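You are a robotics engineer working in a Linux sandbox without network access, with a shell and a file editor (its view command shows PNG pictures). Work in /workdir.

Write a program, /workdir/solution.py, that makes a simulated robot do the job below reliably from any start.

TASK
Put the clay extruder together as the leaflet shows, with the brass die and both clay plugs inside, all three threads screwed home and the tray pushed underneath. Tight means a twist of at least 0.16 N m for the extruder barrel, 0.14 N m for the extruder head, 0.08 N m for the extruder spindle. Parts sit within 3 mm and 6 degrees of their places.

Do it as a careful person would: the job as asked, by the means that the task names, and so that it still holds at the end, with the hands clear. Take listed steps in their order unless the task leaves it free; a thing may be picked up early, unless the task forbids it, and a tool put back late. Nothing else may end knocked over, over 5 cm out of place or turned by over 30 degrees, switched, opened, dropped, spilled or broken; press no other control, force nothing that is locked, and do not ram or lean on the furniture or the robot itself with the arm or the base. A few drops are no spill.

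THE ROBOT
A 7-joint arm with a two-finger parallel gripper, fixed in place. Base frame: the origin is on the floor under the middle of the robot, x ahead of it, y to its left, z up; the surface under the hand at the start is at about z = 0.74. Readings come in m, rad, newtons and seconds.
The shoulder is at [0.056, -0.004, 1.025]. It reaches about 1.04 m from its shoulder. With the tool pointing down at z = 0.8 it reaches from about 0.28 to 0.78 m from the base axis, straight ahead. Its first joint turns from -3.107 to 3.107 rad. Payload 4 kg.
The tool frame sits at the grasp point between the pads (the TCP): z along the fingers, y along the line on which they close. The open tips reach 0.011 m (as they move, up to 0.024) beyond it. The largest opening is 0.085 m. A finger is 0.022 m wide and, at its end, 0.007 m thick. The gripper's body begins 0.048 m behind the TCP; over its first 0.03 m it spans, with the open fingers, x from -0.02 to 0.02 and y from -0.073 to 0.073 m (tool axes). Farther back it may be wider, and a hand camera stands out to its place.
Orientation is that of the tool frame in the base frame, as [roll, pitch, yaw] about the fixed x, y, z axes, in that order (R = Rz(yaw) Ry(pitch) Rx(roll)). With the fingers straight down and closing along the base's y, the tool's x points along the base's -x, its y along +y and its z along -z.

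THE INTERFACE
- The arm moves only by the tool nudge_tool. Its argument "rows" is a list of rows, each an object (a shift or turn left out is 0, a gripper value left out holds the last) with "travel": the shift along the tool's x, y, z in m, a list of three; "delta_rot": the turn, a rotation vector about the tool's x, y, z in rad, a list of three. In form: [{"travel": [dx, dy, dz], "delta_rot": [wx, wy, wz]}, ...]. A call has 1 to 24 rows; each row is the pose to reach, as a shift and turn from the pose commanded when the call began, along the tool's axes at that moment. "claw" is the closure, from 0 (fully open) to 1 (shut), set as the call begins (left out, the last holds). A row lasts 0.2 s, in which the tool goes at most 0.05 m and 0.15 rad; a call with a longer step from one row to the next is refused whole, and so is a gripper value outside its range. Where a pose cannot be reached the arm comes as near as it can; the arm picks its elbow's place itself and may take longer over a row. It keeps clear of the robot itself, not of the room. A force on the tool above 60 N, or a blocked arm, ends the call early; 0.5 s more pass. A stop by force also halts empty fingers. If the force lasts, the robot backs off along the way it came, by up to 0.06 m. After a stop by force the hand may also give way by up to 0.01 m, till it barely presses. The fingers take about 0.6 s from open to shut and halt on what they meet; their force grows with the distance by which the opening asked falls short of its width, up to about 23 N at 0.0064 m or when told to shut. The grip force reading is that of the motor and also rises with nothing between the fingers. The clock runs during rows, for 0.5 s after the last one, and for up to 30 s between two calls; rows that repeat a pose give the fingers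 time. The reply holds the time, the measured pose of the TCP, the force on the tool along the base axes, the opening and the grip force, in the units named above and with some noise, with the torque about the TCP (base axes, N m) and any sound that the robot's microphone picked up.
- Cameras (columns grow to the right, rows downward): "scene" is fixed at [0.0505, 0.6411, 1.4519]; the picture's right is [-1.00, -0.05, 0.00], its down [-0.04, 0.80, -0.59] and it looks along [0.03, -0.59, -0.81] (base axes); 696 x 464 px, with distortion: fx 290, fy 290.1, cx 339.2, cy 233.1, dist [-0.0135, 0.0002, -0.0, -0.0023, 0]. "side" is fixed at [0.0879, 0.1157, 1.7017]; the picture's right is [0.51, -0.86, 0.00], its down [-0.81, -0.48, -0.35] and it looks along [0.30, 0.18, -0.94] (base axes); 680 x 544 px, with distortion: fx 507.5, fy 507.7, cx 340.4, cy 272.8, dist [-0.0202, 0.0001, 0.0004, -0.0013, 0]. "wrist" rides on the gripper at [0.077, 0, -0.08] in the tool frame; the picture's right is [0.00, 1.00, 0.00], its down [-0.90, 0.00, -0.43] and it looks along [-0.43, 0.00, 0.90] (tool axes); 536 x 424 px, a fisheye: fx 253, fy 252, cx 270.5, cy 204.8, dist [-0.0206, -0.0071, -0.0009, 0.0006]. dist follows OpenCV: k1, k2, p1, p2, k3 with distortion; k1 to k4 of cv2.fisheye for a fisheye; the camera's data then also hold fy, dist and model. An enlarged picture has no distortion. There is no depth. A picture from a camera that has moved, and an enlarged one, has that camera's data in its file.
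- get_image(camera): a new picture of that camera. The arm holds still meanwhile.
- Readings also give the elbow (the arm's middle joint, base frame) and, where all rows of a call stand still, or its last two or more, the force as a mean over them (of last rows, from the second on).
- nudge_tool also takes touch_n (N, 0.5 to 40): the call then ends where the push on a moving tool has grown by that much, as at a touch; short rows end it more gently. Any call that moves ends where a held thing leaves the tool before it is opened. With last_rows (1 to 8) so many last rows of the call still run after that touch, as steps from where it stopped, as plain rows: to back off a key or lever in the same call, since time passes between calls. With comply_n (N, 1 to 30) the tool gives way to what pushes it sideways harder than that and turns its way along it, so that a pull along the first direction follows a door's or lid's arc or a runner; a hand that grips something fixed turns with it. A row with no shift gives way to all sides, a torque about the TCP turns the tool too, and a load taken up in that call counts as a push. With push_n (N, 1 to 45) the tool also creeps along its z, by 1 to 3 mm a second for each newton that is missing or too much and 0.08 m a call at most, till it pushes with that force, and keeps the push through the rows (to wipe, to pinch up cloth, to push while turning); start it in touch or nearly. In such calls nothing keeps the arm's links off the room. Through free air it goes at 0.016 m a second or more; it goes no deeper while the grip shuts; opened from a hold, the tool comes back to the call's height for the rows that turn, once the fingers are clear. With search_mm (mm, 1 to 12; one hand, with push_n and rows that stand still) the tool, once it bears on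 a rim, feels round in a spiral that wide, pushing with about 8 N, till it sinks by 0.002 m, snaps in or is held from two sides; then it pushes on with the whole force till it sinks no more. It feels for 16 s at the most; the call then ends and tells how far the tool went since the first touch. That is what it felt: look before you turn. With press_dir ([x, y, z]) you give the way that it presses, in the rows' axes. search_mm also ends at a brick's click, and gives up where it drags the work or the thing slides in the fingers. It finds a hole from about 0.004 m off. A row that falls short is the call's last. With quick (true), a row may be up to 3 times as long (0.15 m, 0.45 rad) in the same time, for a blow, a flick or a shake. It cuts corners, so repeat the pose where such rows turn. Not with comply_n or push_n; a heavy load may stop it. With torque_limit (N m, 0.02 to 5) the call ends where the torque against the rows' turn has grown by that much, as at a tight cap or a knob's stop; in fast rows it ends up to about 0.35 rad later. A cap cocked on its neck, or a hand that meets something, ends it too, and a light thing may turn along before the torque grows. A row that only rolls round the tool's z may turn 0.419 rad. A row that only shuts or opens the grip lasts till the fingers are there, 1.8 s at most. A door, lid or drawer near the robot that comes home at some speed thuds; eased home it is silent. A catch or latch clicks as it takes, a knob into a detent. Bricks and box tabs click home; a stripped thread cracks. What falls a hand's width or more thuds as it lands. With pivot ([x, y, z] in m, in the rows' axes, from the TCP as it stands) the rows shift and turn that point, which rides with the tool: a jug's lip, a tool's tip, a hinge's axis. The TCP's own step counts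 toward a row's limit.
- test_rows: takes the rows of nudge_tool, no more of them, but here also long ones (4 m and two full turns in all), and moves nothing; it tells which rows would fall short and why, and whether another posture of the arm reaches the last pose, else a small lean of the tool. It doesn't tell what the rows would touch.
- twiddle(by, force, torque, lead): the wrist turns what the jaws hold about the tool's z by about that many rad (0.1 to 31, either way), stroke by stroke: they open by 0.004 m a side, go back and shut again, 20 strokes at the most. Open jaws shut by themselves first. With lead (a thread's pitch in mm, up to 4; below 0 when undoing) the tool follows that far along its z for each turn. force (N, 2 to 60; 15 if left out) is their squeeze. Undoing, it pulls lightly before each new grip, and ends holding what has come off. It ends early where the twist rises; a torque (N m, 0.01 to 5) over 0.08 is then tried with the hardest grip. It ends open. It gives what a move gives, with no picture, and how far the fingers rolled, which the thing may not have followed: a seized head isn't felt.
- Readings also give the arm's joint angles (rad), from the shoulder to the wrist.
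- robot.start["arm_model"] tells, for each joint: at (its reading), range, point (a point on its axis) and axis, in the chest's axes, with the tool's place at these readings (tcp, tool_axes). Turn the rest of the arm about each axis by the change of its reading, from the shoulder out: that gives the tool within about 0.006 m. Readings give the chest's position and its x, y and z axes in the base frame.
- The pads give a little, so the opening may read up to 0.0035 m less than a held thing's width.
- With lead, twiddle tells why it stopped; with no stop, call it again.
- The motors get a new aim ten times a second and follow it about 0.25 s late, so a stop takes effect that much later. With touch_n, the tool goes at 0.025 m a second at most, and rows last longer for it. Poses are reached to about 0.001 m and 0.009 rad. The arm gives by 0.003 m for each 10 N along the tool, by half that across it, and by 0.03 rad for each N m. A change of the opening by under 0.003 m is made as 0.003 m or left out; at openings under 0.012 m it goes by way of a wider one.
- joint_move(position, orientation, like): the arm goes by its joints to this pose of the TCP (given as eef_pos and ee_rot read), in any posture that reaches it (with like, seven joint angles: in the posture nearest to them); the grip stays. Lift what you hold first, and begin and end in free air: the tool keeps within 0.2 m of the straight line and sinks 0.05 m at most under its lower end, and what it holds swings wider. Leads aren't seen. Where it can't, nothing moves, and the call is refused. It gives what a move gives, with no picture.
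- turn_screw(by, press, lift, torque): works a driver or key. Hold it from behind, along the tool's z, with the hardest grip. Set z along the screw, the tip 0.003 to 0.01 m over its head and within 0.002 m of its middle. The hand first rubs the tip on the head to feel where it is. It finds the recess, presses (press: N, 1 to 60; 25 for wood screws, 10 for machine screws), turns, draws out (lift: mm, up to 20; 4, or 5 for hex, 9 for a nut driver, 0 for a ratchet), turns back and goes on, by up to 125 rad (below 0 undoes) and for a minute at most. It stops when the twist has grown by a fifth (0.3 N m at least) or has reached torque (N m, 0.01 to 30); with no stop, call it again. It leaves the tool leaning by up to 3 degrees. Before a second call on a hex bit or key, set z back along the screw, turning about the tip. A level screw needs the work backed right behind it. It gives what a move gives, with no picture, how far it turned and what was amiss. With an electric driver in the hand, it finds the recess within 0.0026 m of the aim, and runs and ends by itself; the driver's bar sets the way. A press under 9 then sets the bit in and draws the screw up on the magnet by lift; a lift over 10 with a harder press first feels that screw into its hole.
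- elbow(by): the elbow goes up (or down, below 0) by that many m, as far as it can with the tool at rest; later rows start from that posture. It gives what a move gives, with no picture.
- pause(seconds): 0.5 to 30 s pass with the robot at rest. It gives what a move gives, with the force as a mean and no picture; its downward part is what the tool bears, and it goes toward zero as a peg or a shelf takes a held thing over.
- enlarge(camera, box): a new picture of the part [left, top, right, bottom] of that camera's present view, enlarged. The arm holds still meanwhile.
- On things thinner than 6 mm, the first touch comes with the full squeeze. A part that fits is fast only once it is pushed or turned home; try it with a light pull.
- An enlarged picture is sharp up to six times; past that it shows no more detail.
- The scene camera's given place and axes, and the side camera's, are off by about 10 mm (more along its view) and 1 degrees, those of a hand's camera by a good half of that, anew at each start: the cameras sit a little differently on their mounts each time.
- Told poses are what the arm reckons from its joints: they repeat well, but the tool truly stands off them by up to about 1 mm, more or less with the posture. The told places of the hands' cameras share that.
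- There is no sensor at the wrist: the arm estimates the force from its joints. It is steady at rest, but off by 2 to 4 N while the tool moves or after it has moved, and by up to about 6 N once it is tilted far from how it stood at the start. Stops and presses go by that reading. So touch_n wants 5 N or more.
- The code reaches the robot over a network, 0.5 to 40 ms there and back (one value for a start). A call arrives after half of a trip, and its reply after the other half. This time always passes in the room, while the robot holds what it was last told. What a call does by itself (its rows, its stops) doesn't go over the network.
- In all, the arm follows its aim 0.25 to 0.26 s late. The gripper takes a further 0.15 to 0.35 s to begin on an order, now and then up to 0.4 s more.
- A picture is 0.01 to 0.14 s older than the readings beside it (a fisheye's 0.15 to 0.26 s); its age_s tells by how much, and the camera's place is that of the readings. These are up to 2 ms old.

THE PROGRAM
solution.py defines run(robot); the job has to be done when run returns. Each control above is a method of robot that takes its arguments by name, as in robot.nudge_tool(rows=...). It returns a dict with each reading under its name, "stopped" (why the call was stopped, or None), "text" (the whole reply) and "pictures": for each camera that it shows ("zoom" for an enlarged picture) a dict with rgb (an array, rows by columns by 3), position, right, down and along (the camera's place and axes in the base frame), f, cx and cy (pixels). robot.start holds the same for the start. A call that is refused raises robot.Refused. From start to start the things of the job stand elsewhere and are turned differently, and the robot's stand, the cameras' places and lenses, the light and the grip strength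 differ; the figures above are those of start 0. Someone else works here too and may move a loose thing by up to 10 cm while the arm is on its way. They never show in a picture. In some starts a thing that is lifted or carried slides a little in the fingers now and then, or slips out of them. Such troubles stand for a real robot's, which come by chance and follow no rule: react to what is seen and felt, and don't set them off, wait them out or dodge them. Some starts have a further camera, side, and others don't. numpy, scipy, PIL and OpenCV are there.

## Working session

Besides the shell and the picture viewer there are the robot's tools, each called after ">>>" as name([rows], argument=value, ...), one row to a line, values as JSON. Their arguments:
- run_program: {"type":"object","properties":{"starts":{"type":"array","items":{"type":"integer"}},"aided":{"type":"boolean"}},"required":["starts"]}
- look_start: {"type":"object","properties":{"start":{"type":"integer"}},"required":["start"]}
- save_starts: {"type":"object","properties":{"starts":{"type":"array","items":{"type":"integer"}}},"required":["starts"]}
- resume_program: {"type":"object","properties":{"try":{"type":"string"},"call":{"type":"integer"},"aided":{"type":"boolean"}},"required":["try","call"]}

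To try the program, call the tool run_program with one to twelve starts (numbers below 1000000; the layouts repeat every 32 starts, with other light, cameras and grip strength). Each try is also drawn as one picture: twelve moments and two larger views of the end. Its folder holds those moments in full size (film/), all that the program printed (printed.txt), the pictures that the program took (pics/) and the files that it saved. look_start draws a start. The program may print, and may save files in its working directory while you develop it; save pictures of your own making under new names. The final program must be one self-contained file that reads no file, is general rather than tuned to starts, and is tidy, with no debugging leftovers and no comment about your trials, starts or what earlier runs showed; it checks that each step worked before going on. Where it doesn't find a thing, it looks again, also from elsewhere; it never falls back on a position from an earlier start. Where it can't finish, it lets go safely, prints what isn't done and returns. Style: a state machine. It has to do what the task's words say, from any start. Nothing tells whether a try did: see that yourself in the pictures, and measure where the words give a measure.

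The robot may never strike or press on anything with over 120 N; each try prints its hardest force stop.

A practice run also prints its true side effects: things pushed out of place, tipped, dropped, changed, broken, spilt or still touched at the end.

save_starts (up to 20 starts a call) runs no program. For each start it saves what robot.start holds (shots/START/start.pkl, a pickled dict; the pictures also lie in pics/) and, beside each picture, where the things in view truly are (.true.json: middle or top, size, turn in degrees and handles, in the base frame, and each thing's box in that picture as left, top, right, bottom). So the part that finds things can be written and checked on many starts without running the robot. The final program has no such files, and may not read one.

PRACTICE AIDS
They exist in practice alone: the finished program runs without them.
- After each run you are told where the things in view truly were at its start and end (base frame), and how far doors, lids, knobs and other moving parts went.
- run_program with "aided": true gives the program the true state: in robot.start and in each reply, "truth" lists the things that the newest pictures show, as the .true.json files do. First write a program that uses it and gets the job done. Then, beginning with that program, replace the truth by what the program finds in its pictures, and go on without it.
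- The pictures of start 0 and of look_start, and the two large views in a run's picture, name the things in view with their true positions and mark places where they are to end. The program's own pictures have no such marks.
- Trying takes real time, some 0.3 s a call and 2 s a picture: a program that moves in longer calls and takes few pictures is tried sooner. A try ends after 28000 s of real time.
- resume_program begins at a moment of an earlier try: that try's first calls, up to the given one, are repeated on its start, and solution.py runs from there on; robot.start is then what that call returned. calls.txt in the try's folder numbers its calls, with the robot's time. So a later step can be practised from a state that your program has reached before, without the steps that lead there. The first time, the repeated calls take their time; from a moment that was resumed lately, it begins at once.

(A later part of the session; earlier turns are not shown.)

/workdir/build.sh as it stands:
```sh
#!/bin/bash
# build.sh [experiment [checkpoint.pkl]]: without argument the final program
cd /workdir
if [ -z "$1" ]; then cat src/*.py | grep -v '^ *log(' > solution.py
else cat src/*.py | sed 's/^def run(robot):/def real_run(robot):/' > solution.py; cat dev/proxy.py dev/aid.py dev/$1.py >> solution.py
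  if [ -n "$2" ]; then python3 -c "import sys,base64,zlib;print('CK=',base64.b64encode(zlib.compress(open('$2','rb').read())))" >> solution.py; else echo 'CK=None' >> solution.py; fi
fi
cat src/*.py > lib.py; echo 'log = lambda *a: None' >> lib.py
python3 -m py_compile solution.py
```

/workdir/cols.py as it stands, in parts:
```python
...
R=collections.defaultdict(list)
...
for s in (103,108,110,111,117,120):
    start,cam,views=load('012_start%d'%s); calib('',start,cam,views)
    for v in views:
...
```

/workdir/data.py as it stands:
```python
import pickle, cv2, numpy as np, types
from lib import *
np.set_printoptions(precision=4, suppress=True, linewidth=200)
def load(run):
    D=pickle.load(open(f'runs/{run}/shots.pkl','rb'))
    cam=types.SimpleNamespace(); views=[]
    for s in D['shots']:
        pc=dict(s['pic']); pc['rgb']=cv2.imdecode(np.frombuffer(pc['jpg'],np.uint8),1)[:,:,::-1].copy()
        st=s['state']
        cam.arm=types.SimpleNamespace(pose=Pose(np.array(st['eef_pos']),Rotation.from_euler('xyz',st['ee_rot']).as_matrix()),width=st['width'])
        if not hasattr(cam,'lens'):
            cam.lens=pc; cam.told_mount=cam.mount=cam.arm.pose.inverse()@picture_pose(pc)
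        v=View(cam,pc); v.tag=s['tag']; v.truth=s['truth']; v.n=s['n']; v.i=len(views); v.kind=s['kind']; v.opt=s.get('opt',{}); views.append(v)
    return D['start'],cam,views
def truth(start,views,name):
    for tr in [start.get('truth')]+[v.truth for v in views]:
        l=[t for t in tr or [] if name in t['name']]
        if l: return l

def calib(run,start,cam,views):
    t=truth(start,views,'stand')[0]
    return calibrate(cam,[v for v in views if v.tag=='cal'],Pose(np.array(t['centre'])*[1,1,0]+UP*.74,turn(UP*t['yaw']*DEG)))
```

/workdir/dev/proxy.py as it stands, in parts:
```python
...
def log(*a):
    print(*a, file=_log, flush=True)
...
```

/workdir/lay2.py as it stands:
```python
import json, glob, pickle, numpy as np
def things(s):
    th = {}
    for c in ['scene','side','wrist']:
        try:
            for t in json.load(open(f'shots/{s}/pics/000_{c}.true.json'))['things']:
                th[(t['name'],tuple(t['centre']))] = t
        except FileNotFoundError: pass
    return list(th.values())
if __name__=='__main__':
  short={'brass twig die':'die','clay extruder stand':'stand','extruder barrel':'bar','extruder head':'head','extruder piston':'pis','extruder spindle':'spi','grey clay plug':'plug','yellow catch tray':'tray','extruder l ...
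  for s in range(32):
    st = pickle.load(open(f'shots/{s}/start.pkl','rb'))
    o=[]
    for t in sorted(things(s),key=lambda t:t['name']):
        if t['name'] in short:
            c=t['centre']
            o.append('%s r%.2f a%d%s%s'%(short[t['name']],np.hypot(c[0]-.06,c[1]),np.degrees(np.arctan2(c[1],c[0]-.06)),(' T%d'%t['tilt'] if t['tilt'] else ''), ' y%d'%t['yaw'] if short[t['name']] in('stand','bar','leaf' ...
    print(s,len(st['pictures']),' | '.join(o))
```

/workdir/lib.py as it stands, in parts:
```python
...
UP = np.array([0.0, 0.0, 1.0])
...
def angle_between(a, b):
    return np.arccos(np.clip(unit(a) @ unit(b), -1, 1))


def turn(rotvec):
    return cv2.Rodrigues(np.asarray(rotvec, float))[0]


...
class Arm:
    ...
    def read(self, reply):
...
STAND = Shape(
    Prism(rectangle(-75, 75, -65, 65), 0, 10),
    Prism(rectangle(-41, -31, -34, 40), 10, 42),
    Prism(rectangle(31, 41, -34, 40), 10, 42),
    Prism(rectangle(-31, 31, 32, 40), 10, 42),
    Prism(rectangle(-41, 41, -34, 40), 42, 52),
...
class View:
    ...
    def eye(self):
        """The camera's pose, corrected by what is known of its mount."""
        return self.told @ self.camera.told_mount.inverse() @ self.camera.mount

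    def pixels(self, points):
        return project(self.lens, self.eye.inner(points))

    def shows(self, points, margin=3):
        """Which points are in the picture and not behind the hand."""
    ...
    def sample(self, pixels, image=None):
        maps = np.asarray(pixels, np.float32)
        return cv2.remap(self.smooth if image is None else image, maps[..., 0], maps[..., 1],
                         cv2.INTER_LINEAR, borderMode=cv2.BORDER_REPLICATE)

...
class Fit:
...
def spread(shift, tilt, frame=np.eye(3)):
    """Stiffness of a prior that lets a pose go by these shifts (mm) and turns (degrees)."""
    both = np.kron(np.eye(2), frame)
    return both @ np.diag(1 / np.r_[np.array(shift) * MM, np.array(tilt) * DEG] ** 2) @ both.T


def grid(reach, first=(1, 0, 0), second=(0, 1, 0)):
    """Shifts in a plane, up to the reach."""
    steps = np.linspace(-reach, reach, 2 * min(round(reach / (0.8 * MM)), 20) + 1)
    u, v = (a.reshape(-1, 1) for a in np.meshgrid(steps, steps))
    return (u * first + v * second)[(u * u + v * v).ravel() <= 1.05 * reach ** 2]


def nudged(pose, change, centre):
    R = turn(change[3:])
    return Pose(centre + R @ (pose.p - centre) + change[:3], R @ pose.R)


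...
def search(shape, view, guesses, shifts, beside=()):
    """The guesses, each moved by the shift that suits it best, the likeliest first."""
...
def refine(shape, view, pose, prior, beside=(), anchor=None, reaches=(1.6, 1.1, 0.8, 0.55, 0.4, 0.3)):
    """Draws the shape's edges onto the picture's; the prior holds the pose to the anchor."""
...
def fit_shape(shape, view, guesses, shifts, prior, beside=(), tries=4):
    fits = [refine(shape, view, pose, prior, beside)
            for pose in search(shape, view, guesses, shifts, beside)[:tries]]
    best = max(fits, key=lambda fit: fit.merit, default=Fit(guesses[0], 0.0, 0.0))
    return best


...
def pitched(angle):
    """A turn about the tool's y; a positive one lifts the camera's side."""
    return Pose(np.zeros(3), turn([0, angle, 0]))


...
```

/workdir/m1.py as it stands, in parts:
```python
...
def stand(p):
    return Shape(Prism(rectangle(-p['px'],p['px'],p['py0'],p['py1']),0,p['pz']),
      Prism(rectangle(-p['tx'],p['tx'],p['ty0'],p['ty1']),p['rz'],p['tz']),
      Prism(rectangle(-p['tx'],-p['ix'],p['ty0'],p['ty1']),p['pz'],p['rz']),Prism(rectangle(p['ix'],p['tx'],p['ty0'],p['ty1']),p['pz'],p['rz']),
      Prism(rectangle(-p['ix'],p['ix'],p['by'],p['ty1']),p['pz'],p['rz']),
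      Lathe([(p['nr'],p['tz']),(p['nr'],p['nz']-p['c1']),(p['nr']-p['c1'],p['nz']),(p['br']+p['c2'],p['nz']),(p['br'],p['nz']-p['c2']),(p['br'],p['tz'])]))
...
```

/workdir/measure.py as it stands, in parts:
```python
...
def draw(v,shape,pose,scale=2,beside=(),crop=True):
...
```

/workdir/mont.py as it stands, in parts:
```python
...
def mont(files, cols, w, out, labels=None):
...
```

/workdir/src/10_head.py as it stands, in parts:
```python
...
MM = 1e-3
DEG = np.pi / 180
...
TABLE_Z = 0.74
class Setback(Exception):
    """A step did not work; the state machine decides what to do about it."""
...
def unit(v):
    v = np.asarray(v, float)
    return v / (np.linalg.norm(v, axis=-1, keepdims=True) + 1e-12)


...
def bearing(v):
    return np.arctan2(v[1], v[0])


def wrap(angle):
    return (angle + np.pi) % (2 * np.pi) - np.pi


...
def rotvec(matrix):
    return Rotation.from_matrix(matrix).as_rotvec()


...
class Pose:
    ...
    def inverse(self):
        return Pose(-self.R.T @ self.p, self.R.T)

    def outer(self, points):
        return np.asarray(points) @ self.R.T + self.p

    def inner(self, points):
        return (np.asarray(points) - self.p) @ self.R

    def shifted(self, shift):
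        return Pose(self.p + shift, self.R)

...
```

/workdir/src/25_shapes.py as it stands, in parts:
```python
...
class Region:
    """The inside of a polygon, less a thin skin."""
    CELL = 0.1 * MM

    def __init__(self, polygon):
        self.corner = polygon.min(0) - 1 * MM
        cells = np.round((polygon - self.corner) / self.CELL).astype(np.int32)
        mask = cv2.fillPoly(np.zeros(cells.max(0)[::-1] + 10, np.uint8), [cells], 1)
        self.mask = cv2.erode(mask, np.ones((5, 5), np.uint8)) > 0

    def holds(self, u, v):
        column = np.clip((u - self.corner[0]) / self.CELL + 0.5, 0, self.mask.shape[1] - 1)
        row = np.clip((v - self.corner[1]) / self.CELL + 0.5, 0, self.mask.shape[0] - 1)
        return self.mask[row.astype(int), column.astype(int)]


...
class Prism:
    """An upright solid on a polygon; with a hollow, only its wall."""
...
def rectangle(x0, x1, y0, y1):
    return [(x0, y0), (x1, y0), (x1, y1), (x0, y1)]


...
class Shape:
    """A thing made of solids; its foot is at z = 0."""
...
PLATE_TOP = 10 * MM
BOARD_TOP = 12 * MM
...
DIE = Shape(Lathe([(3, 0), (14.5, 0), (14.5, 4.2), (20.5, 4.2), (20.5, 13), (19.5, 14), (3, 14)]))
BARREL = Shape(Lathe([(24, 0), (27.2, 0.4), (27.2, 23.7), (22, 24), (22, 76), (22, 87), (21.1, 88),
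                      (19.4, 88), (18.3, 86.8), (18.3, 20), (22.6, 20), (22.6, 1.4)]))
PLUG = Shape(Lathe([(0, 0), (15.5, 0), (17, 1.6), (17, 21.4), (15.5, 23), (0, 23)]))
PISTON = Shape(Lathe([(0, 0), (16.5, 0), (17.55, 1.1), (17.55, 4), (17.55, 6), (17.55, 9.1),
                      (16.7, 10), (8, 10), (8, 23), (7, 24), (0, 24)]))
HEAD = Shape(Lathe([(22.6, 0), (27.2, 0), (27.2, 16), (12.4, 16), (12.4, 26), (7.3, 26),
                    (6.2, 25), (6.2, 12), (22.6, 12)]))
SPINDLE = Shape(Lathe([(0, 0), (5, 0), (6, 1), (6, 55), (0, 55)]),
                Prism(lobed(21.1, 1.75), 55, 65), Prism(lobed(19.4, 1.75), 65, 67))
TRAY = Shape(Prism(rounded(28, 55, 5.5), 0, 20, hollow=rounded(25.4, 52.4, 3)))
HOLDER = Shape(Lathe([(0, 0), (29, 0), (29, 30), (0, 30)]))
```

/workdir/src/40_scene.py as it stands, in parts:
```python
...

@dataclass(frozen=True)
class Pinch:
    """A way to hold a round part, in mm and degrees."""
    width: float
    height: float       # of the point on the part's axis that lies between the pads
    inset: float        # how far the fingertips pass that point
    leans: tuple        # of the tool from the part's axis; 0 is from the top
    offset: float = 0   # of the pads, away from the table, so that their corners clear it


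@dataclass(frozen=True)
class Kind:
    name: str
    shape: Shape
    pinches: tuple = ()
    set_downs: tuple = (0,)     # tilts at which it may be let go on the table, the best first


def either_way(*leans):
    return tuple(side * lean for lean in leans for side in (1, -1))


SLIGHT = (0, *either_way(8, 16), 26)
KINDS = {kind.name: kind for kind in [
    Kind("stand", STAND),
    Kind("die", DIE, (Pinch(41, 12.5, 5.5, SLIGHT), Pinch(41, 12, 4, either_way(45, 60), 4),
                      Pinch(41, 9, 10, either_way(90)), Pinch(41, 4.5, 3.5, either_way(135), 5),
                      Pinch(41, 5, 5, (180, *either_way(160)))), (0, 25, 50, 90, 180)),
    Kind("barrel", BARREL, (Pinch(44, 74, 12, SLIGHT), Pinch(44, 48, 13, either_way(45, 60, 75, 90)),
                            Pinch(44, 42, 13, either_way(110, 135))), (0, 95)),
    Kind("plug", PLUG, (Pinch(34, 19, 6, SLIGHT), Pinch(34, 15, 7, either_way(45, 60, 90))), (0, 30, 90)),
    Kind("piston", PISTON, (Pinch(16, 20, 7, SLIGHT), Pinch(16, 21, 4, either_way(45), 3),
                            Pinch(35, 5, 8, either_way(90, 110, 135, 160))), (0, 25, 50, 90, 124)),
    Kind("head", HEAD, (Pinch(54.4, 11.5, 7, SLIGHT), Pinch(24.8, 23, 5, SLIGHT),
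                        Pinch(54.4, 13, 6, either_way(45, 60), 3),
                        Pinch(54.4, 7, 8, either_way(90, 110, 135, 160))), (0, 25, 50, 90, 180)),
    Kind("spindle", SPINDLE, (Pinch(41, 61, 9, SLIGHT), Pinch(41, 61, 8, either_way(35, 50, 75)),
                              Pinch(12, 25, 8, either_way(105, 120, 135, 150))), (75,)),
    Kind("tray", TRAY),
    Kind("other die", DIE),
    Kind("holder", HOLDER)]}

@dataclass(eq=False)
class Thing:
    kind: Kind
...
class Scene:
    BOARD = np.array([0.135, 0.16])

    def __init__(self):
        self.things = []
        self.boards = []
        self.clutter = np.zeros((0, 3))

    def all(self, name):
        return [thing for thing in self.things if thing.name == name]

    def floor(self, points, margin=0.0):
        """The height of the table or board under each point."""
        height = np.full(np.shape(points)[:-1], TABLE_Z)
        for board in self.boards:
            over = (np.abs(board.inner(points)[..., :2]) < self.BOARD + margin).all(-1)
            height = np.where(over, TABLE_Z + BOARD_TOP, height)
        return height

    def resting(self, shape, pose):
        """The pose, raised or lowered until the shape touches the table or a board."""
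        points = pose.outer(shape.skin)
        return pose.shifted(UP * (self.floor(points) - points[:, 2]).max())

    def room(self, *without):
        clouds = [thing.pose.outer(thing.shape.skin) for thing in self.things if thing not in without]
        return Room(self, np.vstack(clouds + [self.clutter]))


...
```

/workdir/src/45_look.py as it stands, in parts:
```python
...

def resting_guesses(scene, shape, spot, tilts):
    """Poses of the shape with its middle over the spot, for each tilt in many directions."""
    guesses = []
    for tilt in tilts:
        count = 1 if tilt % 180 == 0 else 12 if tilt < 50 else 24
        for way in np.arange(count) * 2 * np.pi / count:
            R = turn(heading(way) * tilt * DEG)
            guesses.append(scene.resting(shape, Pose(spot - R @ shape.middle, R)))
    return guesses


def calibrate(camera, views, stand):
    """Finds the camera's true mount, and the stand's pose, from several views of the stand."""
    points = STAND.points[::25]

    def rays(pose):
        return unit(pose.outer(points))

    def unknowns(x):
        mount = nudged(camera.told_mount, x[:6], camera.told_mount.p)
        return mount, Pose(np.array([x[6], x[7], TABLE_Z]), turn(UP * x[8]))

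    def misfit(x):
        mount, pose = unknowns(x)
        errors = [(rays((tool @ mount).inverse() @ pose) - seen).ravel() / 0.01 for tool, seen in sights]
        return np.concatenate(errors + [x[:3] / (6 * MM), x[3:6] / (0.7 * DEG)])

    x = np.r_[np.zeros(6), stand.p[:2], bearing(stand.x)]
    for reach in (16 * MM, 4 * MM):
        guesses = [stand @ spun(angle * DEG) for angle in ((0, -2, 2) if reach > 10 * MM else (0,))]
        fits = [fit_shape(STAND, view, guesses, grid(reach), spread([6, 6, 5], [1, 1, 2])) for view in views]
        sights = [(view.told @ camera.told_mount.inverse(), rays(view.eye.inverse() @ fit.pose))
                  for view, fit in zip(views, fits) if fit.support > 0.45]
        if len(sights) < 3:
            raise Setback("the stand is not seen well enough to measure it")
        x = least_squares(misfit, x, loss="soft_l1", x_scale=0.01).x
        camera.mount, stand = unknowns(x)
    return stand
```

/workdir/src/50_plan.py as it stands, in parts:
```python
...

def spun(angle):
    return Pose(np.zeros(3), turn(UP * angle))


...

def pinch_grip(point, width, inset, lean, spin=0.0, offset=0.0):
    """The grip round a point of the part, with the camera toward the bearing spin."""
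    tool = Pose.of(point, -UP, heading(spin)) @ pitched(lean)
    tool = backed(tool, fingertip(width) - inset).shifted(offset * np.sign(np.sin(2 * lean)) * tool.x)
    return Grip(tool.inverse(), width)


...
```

View /workdir/v/a.png

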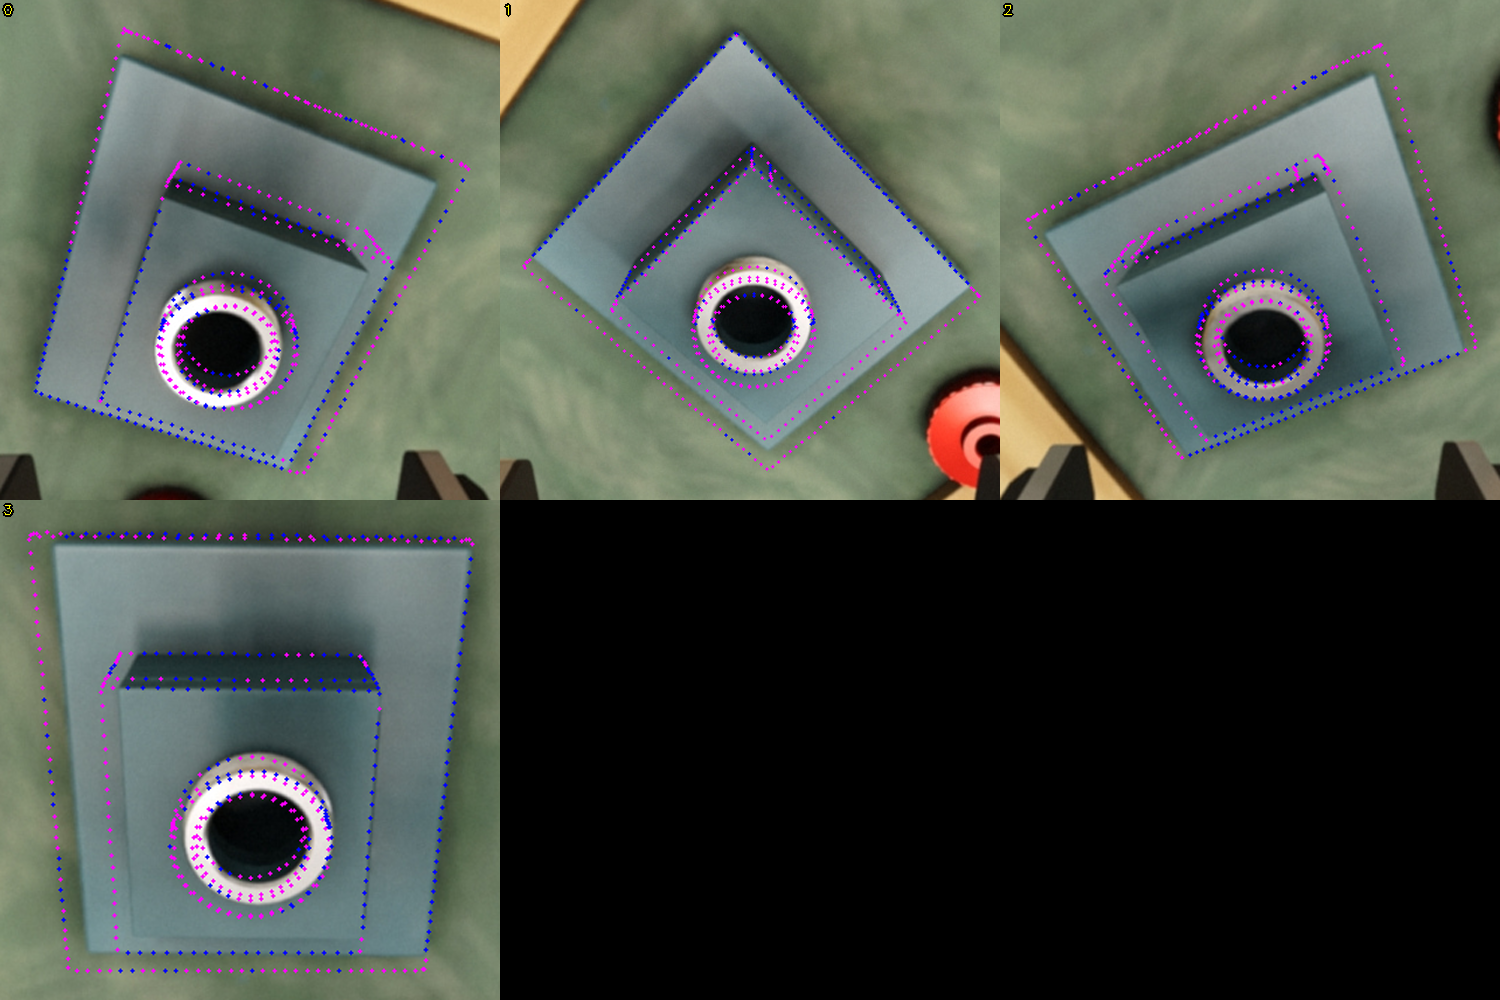

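```bash
cd /workdir && python3 - <<'E'
s=open('src/45_look.py').read()
a=s.index('def calibrate')
s=s[:a]+'''def calibrate(camera, views, spot):
    """Finds the camera's true mount, and the stand's pose, from several views of the stand."""
    points = STAND.points[::25]

    def unknowns(x):
        return nudged(camera.told_mount, x[:6], camera.told_mount.p), Pose(np.r_[x[6:8], TABLE_Z]) @ spun(x[8])

    def misfit(x):
        mount, pose = unknowns(x)
        errors = [unit((tool @ mount).inner(pose.outer(points))) - seen for tool, seen in sights]
        return np.r_[np.ravel(errors) / 0.01, x[:3] / (8 * MM), x[3:6] / (0.7 * DEG)]

    def sight(view, stand, turns, depths, reach):
        guesses = [(stand @ spun(angle * DEG)).shifted(depth * MM * unit(stand.p - view.eye.p))
                   for angle in turns for depth in depths]
        return fit_shape(STAND, view, guesses, grid(reach), spread([6, 6, 8], [1, 1, 2]))

    camera.mount = camera.told_mount
    rough = max((sight(view, Pose(np.r_[spot[:2], TABLE_Z]), range(0, 180, 4), (-14, 0, 14), 0.04)
                 for view in views[:2]), key=lambda fit: fit.merit).pose
    x = np.r_[np.zeros(6), rough.p[:2], bearing(rough.x)]
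    for turns, depths, reach in (((0, -2, 2), range(-24, 25, 6), 0.03), ((0,), (0,), 6 * MM), ((0,), (0,), 3 * MM)):
        ways = [[sight(view, unknowns(x)[1] @ spun(flip), turns, depths, reach) for view in views]
                for flip in (0, np.pi)]
        flip = np.argmax([sum(fit.merit for fit in fits) for fits in ways])
        log('calibrate', np.round([[fit.support for fit in fits] for fits in ways], 2).tolist())
        x[8] += flip * np.pi
        sights = [(view.told @ camera.told_mount.inverse(), unit(view.eye.inner(fit.pose.outer(points))))
                  for view, fit in zip(views, ways[flip]) if fit.support > 0.45]
        if len(sights) < 3:
            raise Setback("the stand is not seen well enough to measure it")
        x = least_squares(misfit, x, loss="soft_l1", x_scale=0.01).x
        camera.mount = unknowns(x)[0]
    return unknowns(x)[1]
'''
open('src/45_look.py','w').write(s)
s=open('data.py').read()
s=s[:s.index('def calib(')]+'''import os, lib
def calib(run,start,cam,views):
    fn='v/cal_%s.pkl'%run
    if run and os.path.exists(fn):
        cam.mount,S=pickle.load(open(fn,'rb')); return S
    t=truth(start,views,'stand')[0]
    S=calibrate(cam,[v for v in views if v.tag=='cal'][:4],np.array(t['centre'])+[.012,-.01,0])
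    if run: pickle.dump((cam.mount,S),open(fn,'wb'))
    return S
'''
open('data.py','w').write(s)
s=open('src/50_plan.py').read()
a=s.index('def spun'); b=s.index('def pinch_grip'); blk=s[a:b]
open('src/50_plan.py','w').write(s[:a]+s[b:])
open('src/10_head.py','a').write('\n\n'+blk.rstrip()+'\n')
E
./build.sh e8; sed -i "s/calib('',start/calib('012_%d'%s,start/" cols.py; python3 - <<'E'
from data import *; import time
lib.log=print
for s in (103,108,110,111,117,120):
    start,cam,views=load('012_start%d'%s); t0=time.time(); S=calib('012_%d'%s,start,cam,views); t=truth(start,views,'stand')[0]
    print(s,round(time.time()-t0),(S.p-t['centre'])[:2]*1000,round(wrap(bearing(S.x)-t['yaw']*DEG)/DEG,1),(cam.mount.p-cam.told_mount.p)*1000,np.degrees(rotvec(cam.mount.R@cam.told_mount.R.T)))
E
python3 cols.py
```

```text
calibrate [[0.58, 0.53, 0.66, 0.56], [0.66, 0.65, 0.69, 0.67]]
calibrate [[0.66, 0.65, 0.69, 0.67], [0.58, 0.53, 0.66, 0.56]]
calibrate [[0.66, 0.65, 0.69, 0.67], [0.58, 0.53, 0.66, 0.56]]
103 7 [ 0.584  -0.9842] 0.9 [ 2.1989  3.5322 -2.3861] [-0.3173 -0.1662 -0.068 ]
calibrate [[0.64, 0.59, 0.67, 0.67], [0.73, 0.67, 0.72, 0.74]]
calibrate [[0.71, 0.67, 0.72, 0.74], [0.61, 0.59, 0.67, 0.67]]
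calibrate [[0.7, 0.67, 0.72, 0.74], [0.61, 0.56, 0.67, 0.67]]
108 7 [-0.1442  0.569 ] 0.4 [-7.4589  2.2225 -1.6326] [-0.1229  0.3583  0.0724]
calibrate [[0.56, 0.54, 0.56, 0.42], [0.63, 0.58, 0.62, 0.63]]
calibrate [[0.63, 0.58, 0.62, 0.63], [0.56, 0.53, 0.56, 0.54]]
calibrate [[0.63, 0.58, 0.62, 0.63], [0.56, 0.53, 0.56, 0.54]]
110 8 [-1.1002 -0.5165] 1.1 [  9.8122   1.4133 -16.106 ] [0.1866 0.2715 0.1225]
calibrate [[0.6, 0.57, 0.55, 0.51], [0.67, 0.66, 0.67, 0.63]]
calibrate [[0.67, 0.61, 0.67, 0.63], [0.6, 0.57, 0.54, 0.51]]
calibrate [[0.67, 0.61, 0.67, 0.63], [0.6, 0.57, 0.55, 0.51]]
111 8 [-0.5219 -0.5784] -0.5 [1.7704 6.5532 2.4445] [ 0.0945 -0.6405  0.1847]
calibrate [[0.48, 0.54, 0.66, 0.48], [0.63, 0.69, 0.76, 0.68]]
calibrate [[0.63, 0.68, 0.76, 0.67], [0.48, 0.54, 0.66, 0.48]]
calibrate [[0.63, 0.68, 0.76, 0.67], [0.48, 0.54, 0.66, 0.48]]
117 8 [-0.3622 -0.7835] -0.3 [ 1.6568 -1.0686 -7.248 ] [-0.0788  0.0639  0.0263]
calibrate [[0.67, 0.55, 0.65, 0.65], [0.75, 0.68, 0.72, 0.73]]
calibrate [[0.7, 0.69, 0.71, 0.73], [0.61, 0.57, 0.65, 0.64]]
calibrate [[0.7, 0.69, 0.71, 0.73], [0.61, 0.52, 0.65, 0.64]]
120 7 [-0.7165 -0.4686] -0.4 [ 1.8064  4.2584 -0.1513] [-0.1375  0.1587 -0.016 ]
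green                50 [-0.21 -0.17 -0.13 -0.1  -0.09] [-0.4  -0.32 -0.25 -0.18 -0.12] [4.23 4.44 4.74 4.96 5.1 ]
wood                 50 [0.08 0.11 0.15 0.2  0.22] [-0.53 -0.43 -0.37 -0.31 -0.28] [4.88 4.97 5.19 5.3  5.34]
w-g                  50 [0.22 0.25 0.27 0.34 0.39] [-0.19 -0.16 -0.13 -0.09 -0.05] [0.17 0.31 0.41 0.61 0.73]
clay extruder stand  46 [-0.54 -0.46 -0.37 -0.26 -0.18] [0.31 0.32 0.36 0.43 0.47] [-1.58 -0.8  -0.39 -0.17 -0.03]
yellow catch tray    27 [-0.18 -0.14 -0.07 -0.02  0.01] [-1.14 -0.92 -0.56 -0.14 -0.08] [-0.35 -0.17 -0.03  0.12  0.32]
extruder barrel      29 [-0.19 -0.17 -0.13 -0.1  -0.09] [0.23 0.26 0.3  0.39 0.43] [-0.06 -0.05  0.15  0.32  0.45]
extruder head        33 [-0.08  0.42  1.15  1.58  1.68] [-0.04 -0.    0.09  0.21  0.31] [-1.56 -1.51 -0.83 -0.34  0.08]
extruder spindle     29 [-0.14 -0.11 -0.06 -0.02 -0.  ] [0.07 0.25 0.29 0.35 0.36] [-0.9  -0.79 -0.59 -0.25 -0.18]
brass twig die       37 [-0.22 -0.11  0.02  0.18  0.24] [-1.27 -1.22 -0.92  0.02  0.22] [-0.99 -0.81 -0.37  0.2   0.37]
grey clay plug       76 [-0.22 -0.15 -0.11 -0.09 -0.04] [0.09 0.19 0.24 0.27 0.3 ] [-1.49 -0.01  0.08  0.15  0.35]
extruder piston      41 [-0.95 -0.84 -0.53 -0.32 -0.06] [-0.31 -0.23 -0.05  0.06  0.15] [-0.82 -0.52 -0.3  -0.11  0.07]
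red star die         31 [0.08 0.45 1.07 1.43 1.55] [-0.09 -0.05  0.02  0.19  0.26] [-1.19 -1.03 -0.66 -0.12  0.09]
blue ribbon die      20 [-1.17 -1.13 -1.   -0.7  -0.54] [0.53 0.58 1.   1.18 1.27] [-1.03 -0.92 -0.56 -0.02  0.08]
```

```bash
cd /workdir && cat > cols.py <<'E'
from data import *; import json, collections
from lay2 import things
from scipy.cluster.vq import kmeans2
def lab(rgb):
    l=np.log(np.asarray(rgb,float)+8); return np.stack([l[...,0]-l[...,1],l[...,2]-l[...,1],.25*l.mean(-1)],-1)
R=collections.defaultdict(list)
def take(v,T,s):
    f=lab(v.smooth); green=(f[...,0]<-.05)&(f[...,1]<-.1)&(f[...,2]>3.5/4); wood=(f[...,0]>.05)&(f[...,0]<.3)&(f[...,1]<-.22)&(f[...,1]>-.65)&(f[...,2]>4.6/4)
    if green.sum()<3000 or wood.sum()<2000: return
    g,w=np.median(f[green],0),np.median(f[wood],0); ref=(g+w)/2-[0.01,-.3,0]
    R['table'].append(f[cv2.erode(cv2.morphologyEx(green.astype('u1'),cv2.MORPH_CLOSE,np.ones((7,7))),np.ones((9,9)))>0][::40]-ref)
    for t in T:
        c=np.array(t['centre']); n=t['name']
        if 'leaf' in n: continue
        if 'board' in n:
            g=Pose(c*[1,1,0]+UP*.752,turn(UP*t['yaw']*DEG)).outer(grid(.13)); n='wood'
            for u in T:
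                if 'board' not in u['name']: g=g[np.linalg.norm((g-u['centre'])[:,:2],axis=1)>.07]
        else:
            c[2]=t['foot_top_z'][1]-.003 if 'barrel' not in n else c[2]+.01
            if 'stand' in n: c[2]=.76
            g=grid(.06 if 'stand' in n else .02 if 'tray' in n or 'shirt' in n or 'head' in n else .013)[::3]+c
            if 'stand' in n: g=g[np.linalg.norm(g-c,axis=1)>.04]
        if len(g): g=g[v.shows(g)]
        if len(g)<20 or np.linalg.norm(v.pixels(c)-[268,212])>225: continue
        R[n].append(lab(v.sample(v.pixels(g)[None])[0])-ref)
for s in (103,108,110,111,117,120):
    start,cam,views=load('012_start%d'%s); calib('012_%d'%s,start,cam,views)
    for v in views:
        if v.tag=='survey': take(v,v.truth,s)
for n,l in R.items():
    X=np.vstack(l); c,k=kmeans2(X,5,seed=1,minit='++'); o=np.argsort(-np.bincount(k))
    print('%-18s'%n[:18],len(l),' '.join('(%.2f %.2f %.2f|%d%%)'%(*c[i],100*(k==i).mean()) for i in o))
E
python3 cols.py
```

```text
table              18 (-0.12 -0.24 -0.05|45%) (-0.09 -0.21 -0.01|31%) (-0.17 -0.30 -0.10|14%) (-0.19 -0.23 -0.11|8%) (-0.61 -0.53 -0.10|0%)
clay extruder stan 16 (-0.18 0.01 -0.01|36%) (-0.08 -0.03 0.02|35%) (-0.29 0.05 -0.10|12%) (-0.35 -0.01 -0.30|10%) (-0.14 -0.04 -0.18|4%)
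brass twig die     15 (0.32 -1.61 -0.17|23%) (0.16 -1.12 -0.01|22%) (0.11 -0.77 0.05|21%) (0.24 -1.44 -0.10|20%) (-0.00 -0.25 0.07|11%)
grey clay plug     34 (0.03 -0.13 0.07|42%) (0.03 -0.10 0.09|35%) (0.03 -0.15 0.04|11%) (0.07 -0.20 0.03|7%) (0.11 -0.29 0.00|2%)
extruder piston    16 (-0.35 -0.36 -0.00|36%) (-0.52 -0.49 -0.05|26%) (-0.74 -0.61 -0.10|20%) (-0.11 -0.38 0.01|9%) (-1.00 -0.85 -0.22|6%)
yellow catch tray  11 (0.04 -0.50 0.09|38%) (0.09 -0.95 0.05|25%) (0.05 -0.73 0.07|23%) (0.15 -1.29 -0.01|9%) (0.19 -1.74 -0.06|3%)
extruder barrel    11 (0.03 -0.10 0.03|33%) (0.02 -0.07 0.06|24%) (-0.00 0.02 0.13|18%) (0.00 -0.03 0.09|12%) (-0.01 0.04 0.18|11%)
extruder head      13 (0.65 -0.26 -0.04|25%) (1.43 -0.35 -0.20|25%) (1.05 -0.35 -0.13|23%) (0.24 -0.20 0.05|13%) (1.81 -0.25 -0.32|11%)
extruder spindle   12 (0.06 -0.07 -0.03|40%) (0.09 -0.12 -0.10|26%) (0.10 -0.04 -0.02|13%) (0.15 -0.09 -0.07|10%) (0.05 -0.02 -0.12|9%)
wood               10 (0.11 -0.32 0.07|43%) (0.14 -0.37 0.06|40%) (0.17 -0.43 0.04|16%) (-0.07 0.33 -0.19|0%) (-0.64 0.74 -0.19|0%)
red star die       11 (1.15 -0.35 -0.12|25%) (0.79 -0.31 -0.07|19%) (1.38 -0.32 -0.15|18%) (1.62 -0.30 -0.22|18%) (0.31 -0.14 0.04|18%)
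blue ribbon die    8 (-0.95 0.76 -0.09|30%) (-0.80 0.40 -0.00|25%) (-0.56 0.21 0.05|25%) (-0.38 0.19 0.07|12%) (-0.53 0.74 -0.17|6%)
```

```bash
cd /workdir && python3 - <<'E'
s=open('src/25_shapes.py').read()
s=s.replace('''    CELL = 0.1 * MM

    def __init__(self, polygon):
        self.corner = polygon.min(0) - 1 * MM
        cells = np.round((polygon - self.corner) / self.CELL).astype(np.int32)''','''
    def __init__(self, polygon):
        self.cell = max(0.1 * MM, np.ptp(polygon) / 1600)
        self.corner = polygon.min(0) - 10 * self.cell
        cells = np.round((polygon - self.corner) / self.cell).astype(np.int32)''').replace('self.CELL','self.cell')
s+='BOARD = Shape(Prism(rectangle(-135, 135, -160, 160), 0, 12))\n'
open('src/25_shapes.py','w').write(s)

s=open('src/40_scene.py').read()
a=s.index('@dataclass(frozen=True)\nclass Kind'); b=s.index('@dataclass(eq=False)\nclass Thing')
s=s[:a]+'''@dataclass(frozen=True)
class Kind:
    name: str
    shape: Shape
    colours: tuple = ()
    spot: float = 0             # mm: the radius of its patch of colour
    rests: tuple = (0,)         # tilts in which it may be found
    period: float = 0           # the turn about its axis after which it looks the same; 0 if round
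    pinches: tuple = ()
    set_downs: tuple = ()       # tilts at which it may be let go on the table, the best first


def either_way(*leans):
    return tuple(side * lean for lean in leans for side in (1, -1))


SLIGHT = (0, *either_way(8, 16), 26)
ANY_WAY = (0, 12, 24, 36, 90, 147, 163, 180)
KINDS = {kind.name: kind for kind in [
    Kind("stand", STAND, ("teal",), 60),
    Kind("holder", HOLDER),
    Kind("tray", TRAY, ("yellow",), 30, (0, 180), 180),
    Kind("barrel", BARREL, ("grey",), 24, (0, 84, 95, 106, 180), 0,
         (Pinch(44, 74, 12, SLIGHT), Pinch(44, 48, 13, either_way(45, 60, 75, 90)),
          Pinch(44, 42, 13, either_way(110, 135))), (0, 95)),
    Kind("head", HEAD, ("red",), 24, ANY_WAY, 0,
         (Pinch(54.4, 11.5, 6, SLIGHT), Pinch(54.4, 13, 6, either_way(45, 60), 3),
          Pinch(24.8, 23, 5, SLIGHT), Pinch(54.4, 7, 8, either_way(90, 110, 135, 160))), (0, 25, 50, 90)),
    Kind("die", DIE, ("yellow",), 18, ANY_WAY, 0,
         (Pinch(41, 12.5, 5.5, SLIGHT), Pinch(41, 12, 4, either_way(45, 60), 4),
          Pinch(41, 9, 10, either_way(90)), Pinch(41, 4.5, 3.5, either_way(135), 5)), (0, 25, 50, 90)),
    Kind("other die", DIE, ("red", "blue"), 18, (0, 12, 24, 36)),
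    Kind("spindle", SPINDLE, ("black",), 18, (0, 74, 180), 60,
         (Pinch(41, 61, 9, SLIGHT), Pinch(41, 61, 8, either_way(35, 50, 75)),
          Pinch(12, 25, 8, either_way(105, 120, 135, 150))), (74,)),
    Kind("piston", PISTON, ("green",), 15, (0, 12, 24, 36, 90, 107, 124, 180), 0,
         (Pinch(16, 20, 7, SLIGHT), Pinch(16, 21, 4, either_way(45), 3),
          Pinch(35, 5, 8, either_way(90, 110, 135, 160))), (0, 25, 50, 90)),
    Kind("plug", PLUG, ("grey",), 15, (0, 15, 30, 60, 75, 90), 0,
         (Pinch(34, 19, 6, SLIGHT), Pinch(34, 15, 7, either_way(45, 60, 90))), (0, 30, 90))]}


'''+s[b:]
s=s.replace('''    BOARD = np.array([0.135, 0.16])

''','').replace('''        """The height of the table or board under each point."""
        height = np.full(np.shape(points)[:-1], TABLE_Z)
        for board in self.boards:
            over = (np.abs(board.inner(points)[..., :2]) < self.BOARD + margin).all(-1)
            height = np.where(over, TABLE_Z + BOARD_TOP, height)
''','''        """The height of the table, the board or the stand's plate under each point."""
        height = np.full(np.shape(points)[:-1], TABLE_Z)
        for pose, shape, top in [*((board, BOARD, BOARD_TOP) for board in self.boards),
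                                 *((stand.pose, STAND, PLATE_TOP) for stand in self.all("stand"))]:
            over = (np.abs(pose.inner(points)[..., :2]) < shape.high[:2] + margin).all(-1)
            height = np.where(over, TABLE_Z + top, height)
''')
s=s.replace('''        self.clutter = np.zeros((0, 3))
''','''        self.clutter = np.zeros((0, 3))
        self.table = None           # the outline of the table's top
''')
open('src/40_scene.py','w').write(s)

s=open('src/45_look.py').read()
a=s.index('def resting_guesses'); b=s.index('def calibrate')
s=s[:a]+'''def resting_guesses(scene, kind, eye, spot):
    """The poses in which a thing can lie with its patch of colour in line with eye and spot."""
    patch = UP * 61 * MM if kind.shape is SPINDLE else kind.shape.middle
    guesses = []
    for tilt in kind.rests:
        if tilt % 180:
            ways = range(0, 360, 6 if kind.shape.size > 0.07 else 24 if tilt < 30 else 15)
        else:
            ways = range(0, kind.period, 5) or [0]
        for way in ways:
            pose = spun(way * DEG) @ pitched(tilt * DEG) @ spun(30 * DEG)
            height = spot[2]
            for _ in range(2):
                point = eye + (spot - eye) * (height - eye[2]) / (spot[2] - eye[2])
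                pose = scene.resting(kind.shape, Pose(point - pose.R @ patch, pose.R))
                height = pose.outer(patch)[2]
            guesses.append(pose)
    return guesses


def find_pose(scene, kind, view, spot, reach, beside=()):
    """The best fit of a thing that lies somehow near the spot."""
    guesses = search(kind.shape, view, resting_guesses(scene, kind, view.eye.p, spot), grid(reach), beside)
    level = [pose for pose in guesses if abs(pose.z[2]) > 0.999][:2]
    fits = []
    for pose in level + [pose for pose in guesses[:5] if pose not in level]:
        flat = pose in level
        prior = spread([5, 5, 1.5], [1, 1, 5]) if flat else spread([5, 5, 2.5], [6, 6, 6])
        fit = refine(kind.shape, view, scene.resting(kind.shape, pose), prior, beside)
        fits.append(replace(fit, merit=fit.merit + 0.05 * flat))
    return max(fits, key=lambda fit: fit.merit, default=Fit(Pose(spot), 0.0, 0.0))


'''+s[b:]
open('src/45_look.py','w').write(s)
E
./build.sh e8; cat > m6.py <<'E'
from measure import *; import time,sys
NAMES={'brass':'die','barrel':'barrel','plug':'plug','piston':'piston','extruder head':'head','spindle':'spindle','tray':'tray','star die':'other die','ribbon die':'other die'}
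def kindof(n): return next((KINDS[b] for a,b in NAMES.items() if a in n),None)
def scene_of(start,views,S):
    sc=Scene(); sc.things.append(Thing(KINDS['stand'],S))
    for n in('die ware','extruder ware'):
        t=truth(start,views,n)
        if t: sc.boards.append(Pose(np.array(t[0]['centre']),turn(UP*t[0]['yaw']*DEG)))
    return sc
if __name__=='__main__':
  ims=[];labs=[]
  for s in (103,108,110,111,117,120):
    start,cam,views=load('012_start%d'%s); S=calib('012_%d'%s,start,cam,views); sc=scene_of(start,views,S); o=[]
    for v in views:
        if '|' not in v.tag: continue
        n,c=v.tag.split('|'); c=np.array(eval(c)); k=kindof(n)
        if k is None: continue
        t=[t for t in v.truth if t['name']==n and np.allclose(t['centre'],c,atol=.002)]
        if not t or not v.shows(c[None])[0]: continue
        t=t[0]; t0=time.time(); spot=c+[.004,-.003,.027 if k.name=='spindle' else 0]
        f=find_pose(sc,k,v,spot,.011); e=(f.pose.outer(k.shape.middle)-c)*1000; tilt=angle_between(f.pose.z,UP)/DEG
        bad=np.linalg.norm(e)>3 or abs(tilt-t['tilt'])>5
        o.append('%s %.2f e%.1f T%d/%d%s'%(k.name[:5],f.support,np.linalg.norm(e),tilt,t['tilt'],' BAD' if bad else ''))
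        if bad or f.support<.4: ims.append(draw(v,k.shape,f.pose,1)); labs.append('%d '%s+o[-1])
    print(s,' | '.join(o))
  if ims: mont(ims[:15],5,300,'v/a.png',labs)
E
time python3 m6.py
```

```text
103 head 0.50 e0.7 T20/20 | spind 0.90 e3.3 T0/0 BAD | barre 0.55 e3.6 T105/106 BAD | tray 0.86 e3.4 T179/0 BAD | die 0.90 e1.0 T0/0 | pisto 0.61 e2.8 T0/0 | plug 0.71 e2.5 T0/0 | other 0.77 e2.2 T0/0 | plug 0.66 e3.2 T0/0 BAD | other 0.84 e1.4 T0/0
108 die 0.89 e1.8 T28/29 | other 0.75 e1.1 T0/0 | spind 0.47 e2.8 T0/0 | pisto 0.73 e4.0 T179/0 BAD | other 0.84 e0.7 T0/0 | tray 0.59 e3.0 T0/0 | plug 0.75 e1.4 T0/0 | plug 0.76 e1.0 T0/0
110 barre 0.52 e2.4 T95/95 | spind 0.64 e3.0 T0/0 BAD | die 0.68 e4.9 T0/0 BAD | head 0.50 e2.4 T14/15 | tray 0.84 e4.5 T0/0 BAD | plug 0.61 e2.8 T0/0 | plug 0.60 e2.5 T0/0 | other 0.81 e2.0 T0/0 | pisto 0.57 e5.2 T179/0 BAD | other 0.80 e1.6 T0/0
111 head 0.50 e1.5 T0/0 | plug 0.62 e3.5 T0/0 BAD | barre 0.58 e4.3 T94/95 BAD | tray 0.78 e2.5 T179/0 BAD | spind 0.72 e2.4 T0/0 | die 0.86 e2.2 T35/35 | other 0.77 e2.5 T0/0 | plug 0.71 e3.1 T0/0 BAD | pisto 0.70 e3.1 T0/0 BAD | other 0.83 e2.9 T0/0
117 plug 0.72 e2.8 T0/0 | barre 0.57 e3.8 T95/95 BAD | head 0.70 e2.6 T0/0 | pisto 0.66 e2.8 T179/0 BAD | spind 0.58 e4.0 T0/0 BAD | tray 0.85 e4.9 T1/0 BAD | plug 0.62 e3.2 T0/0 BAD | other 0.86 e1.9 T0/0 | die 0.80 e2.8 T16/17 | other 0.81 e2.6 T0/0
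120 spind 0.65 e1.0 T0/0 | head 0.55 e1.3 T17/17 | tray 0.88 e1.7 T0/0 | pisto 0.66 e0.3 T0/0 | plug 0.70 e1.7 T0/0 | barre 0.43 e0.9 T96/95 | die 0.81 e1.0 T36/37 | plug 0.68 e1.3 T0/0 | other 0.82 e1.2 T0/0 | other 0.81 e1.0 T0/0
real	0m25.915s
user	0m25.080s
sys	0m0.628s
```

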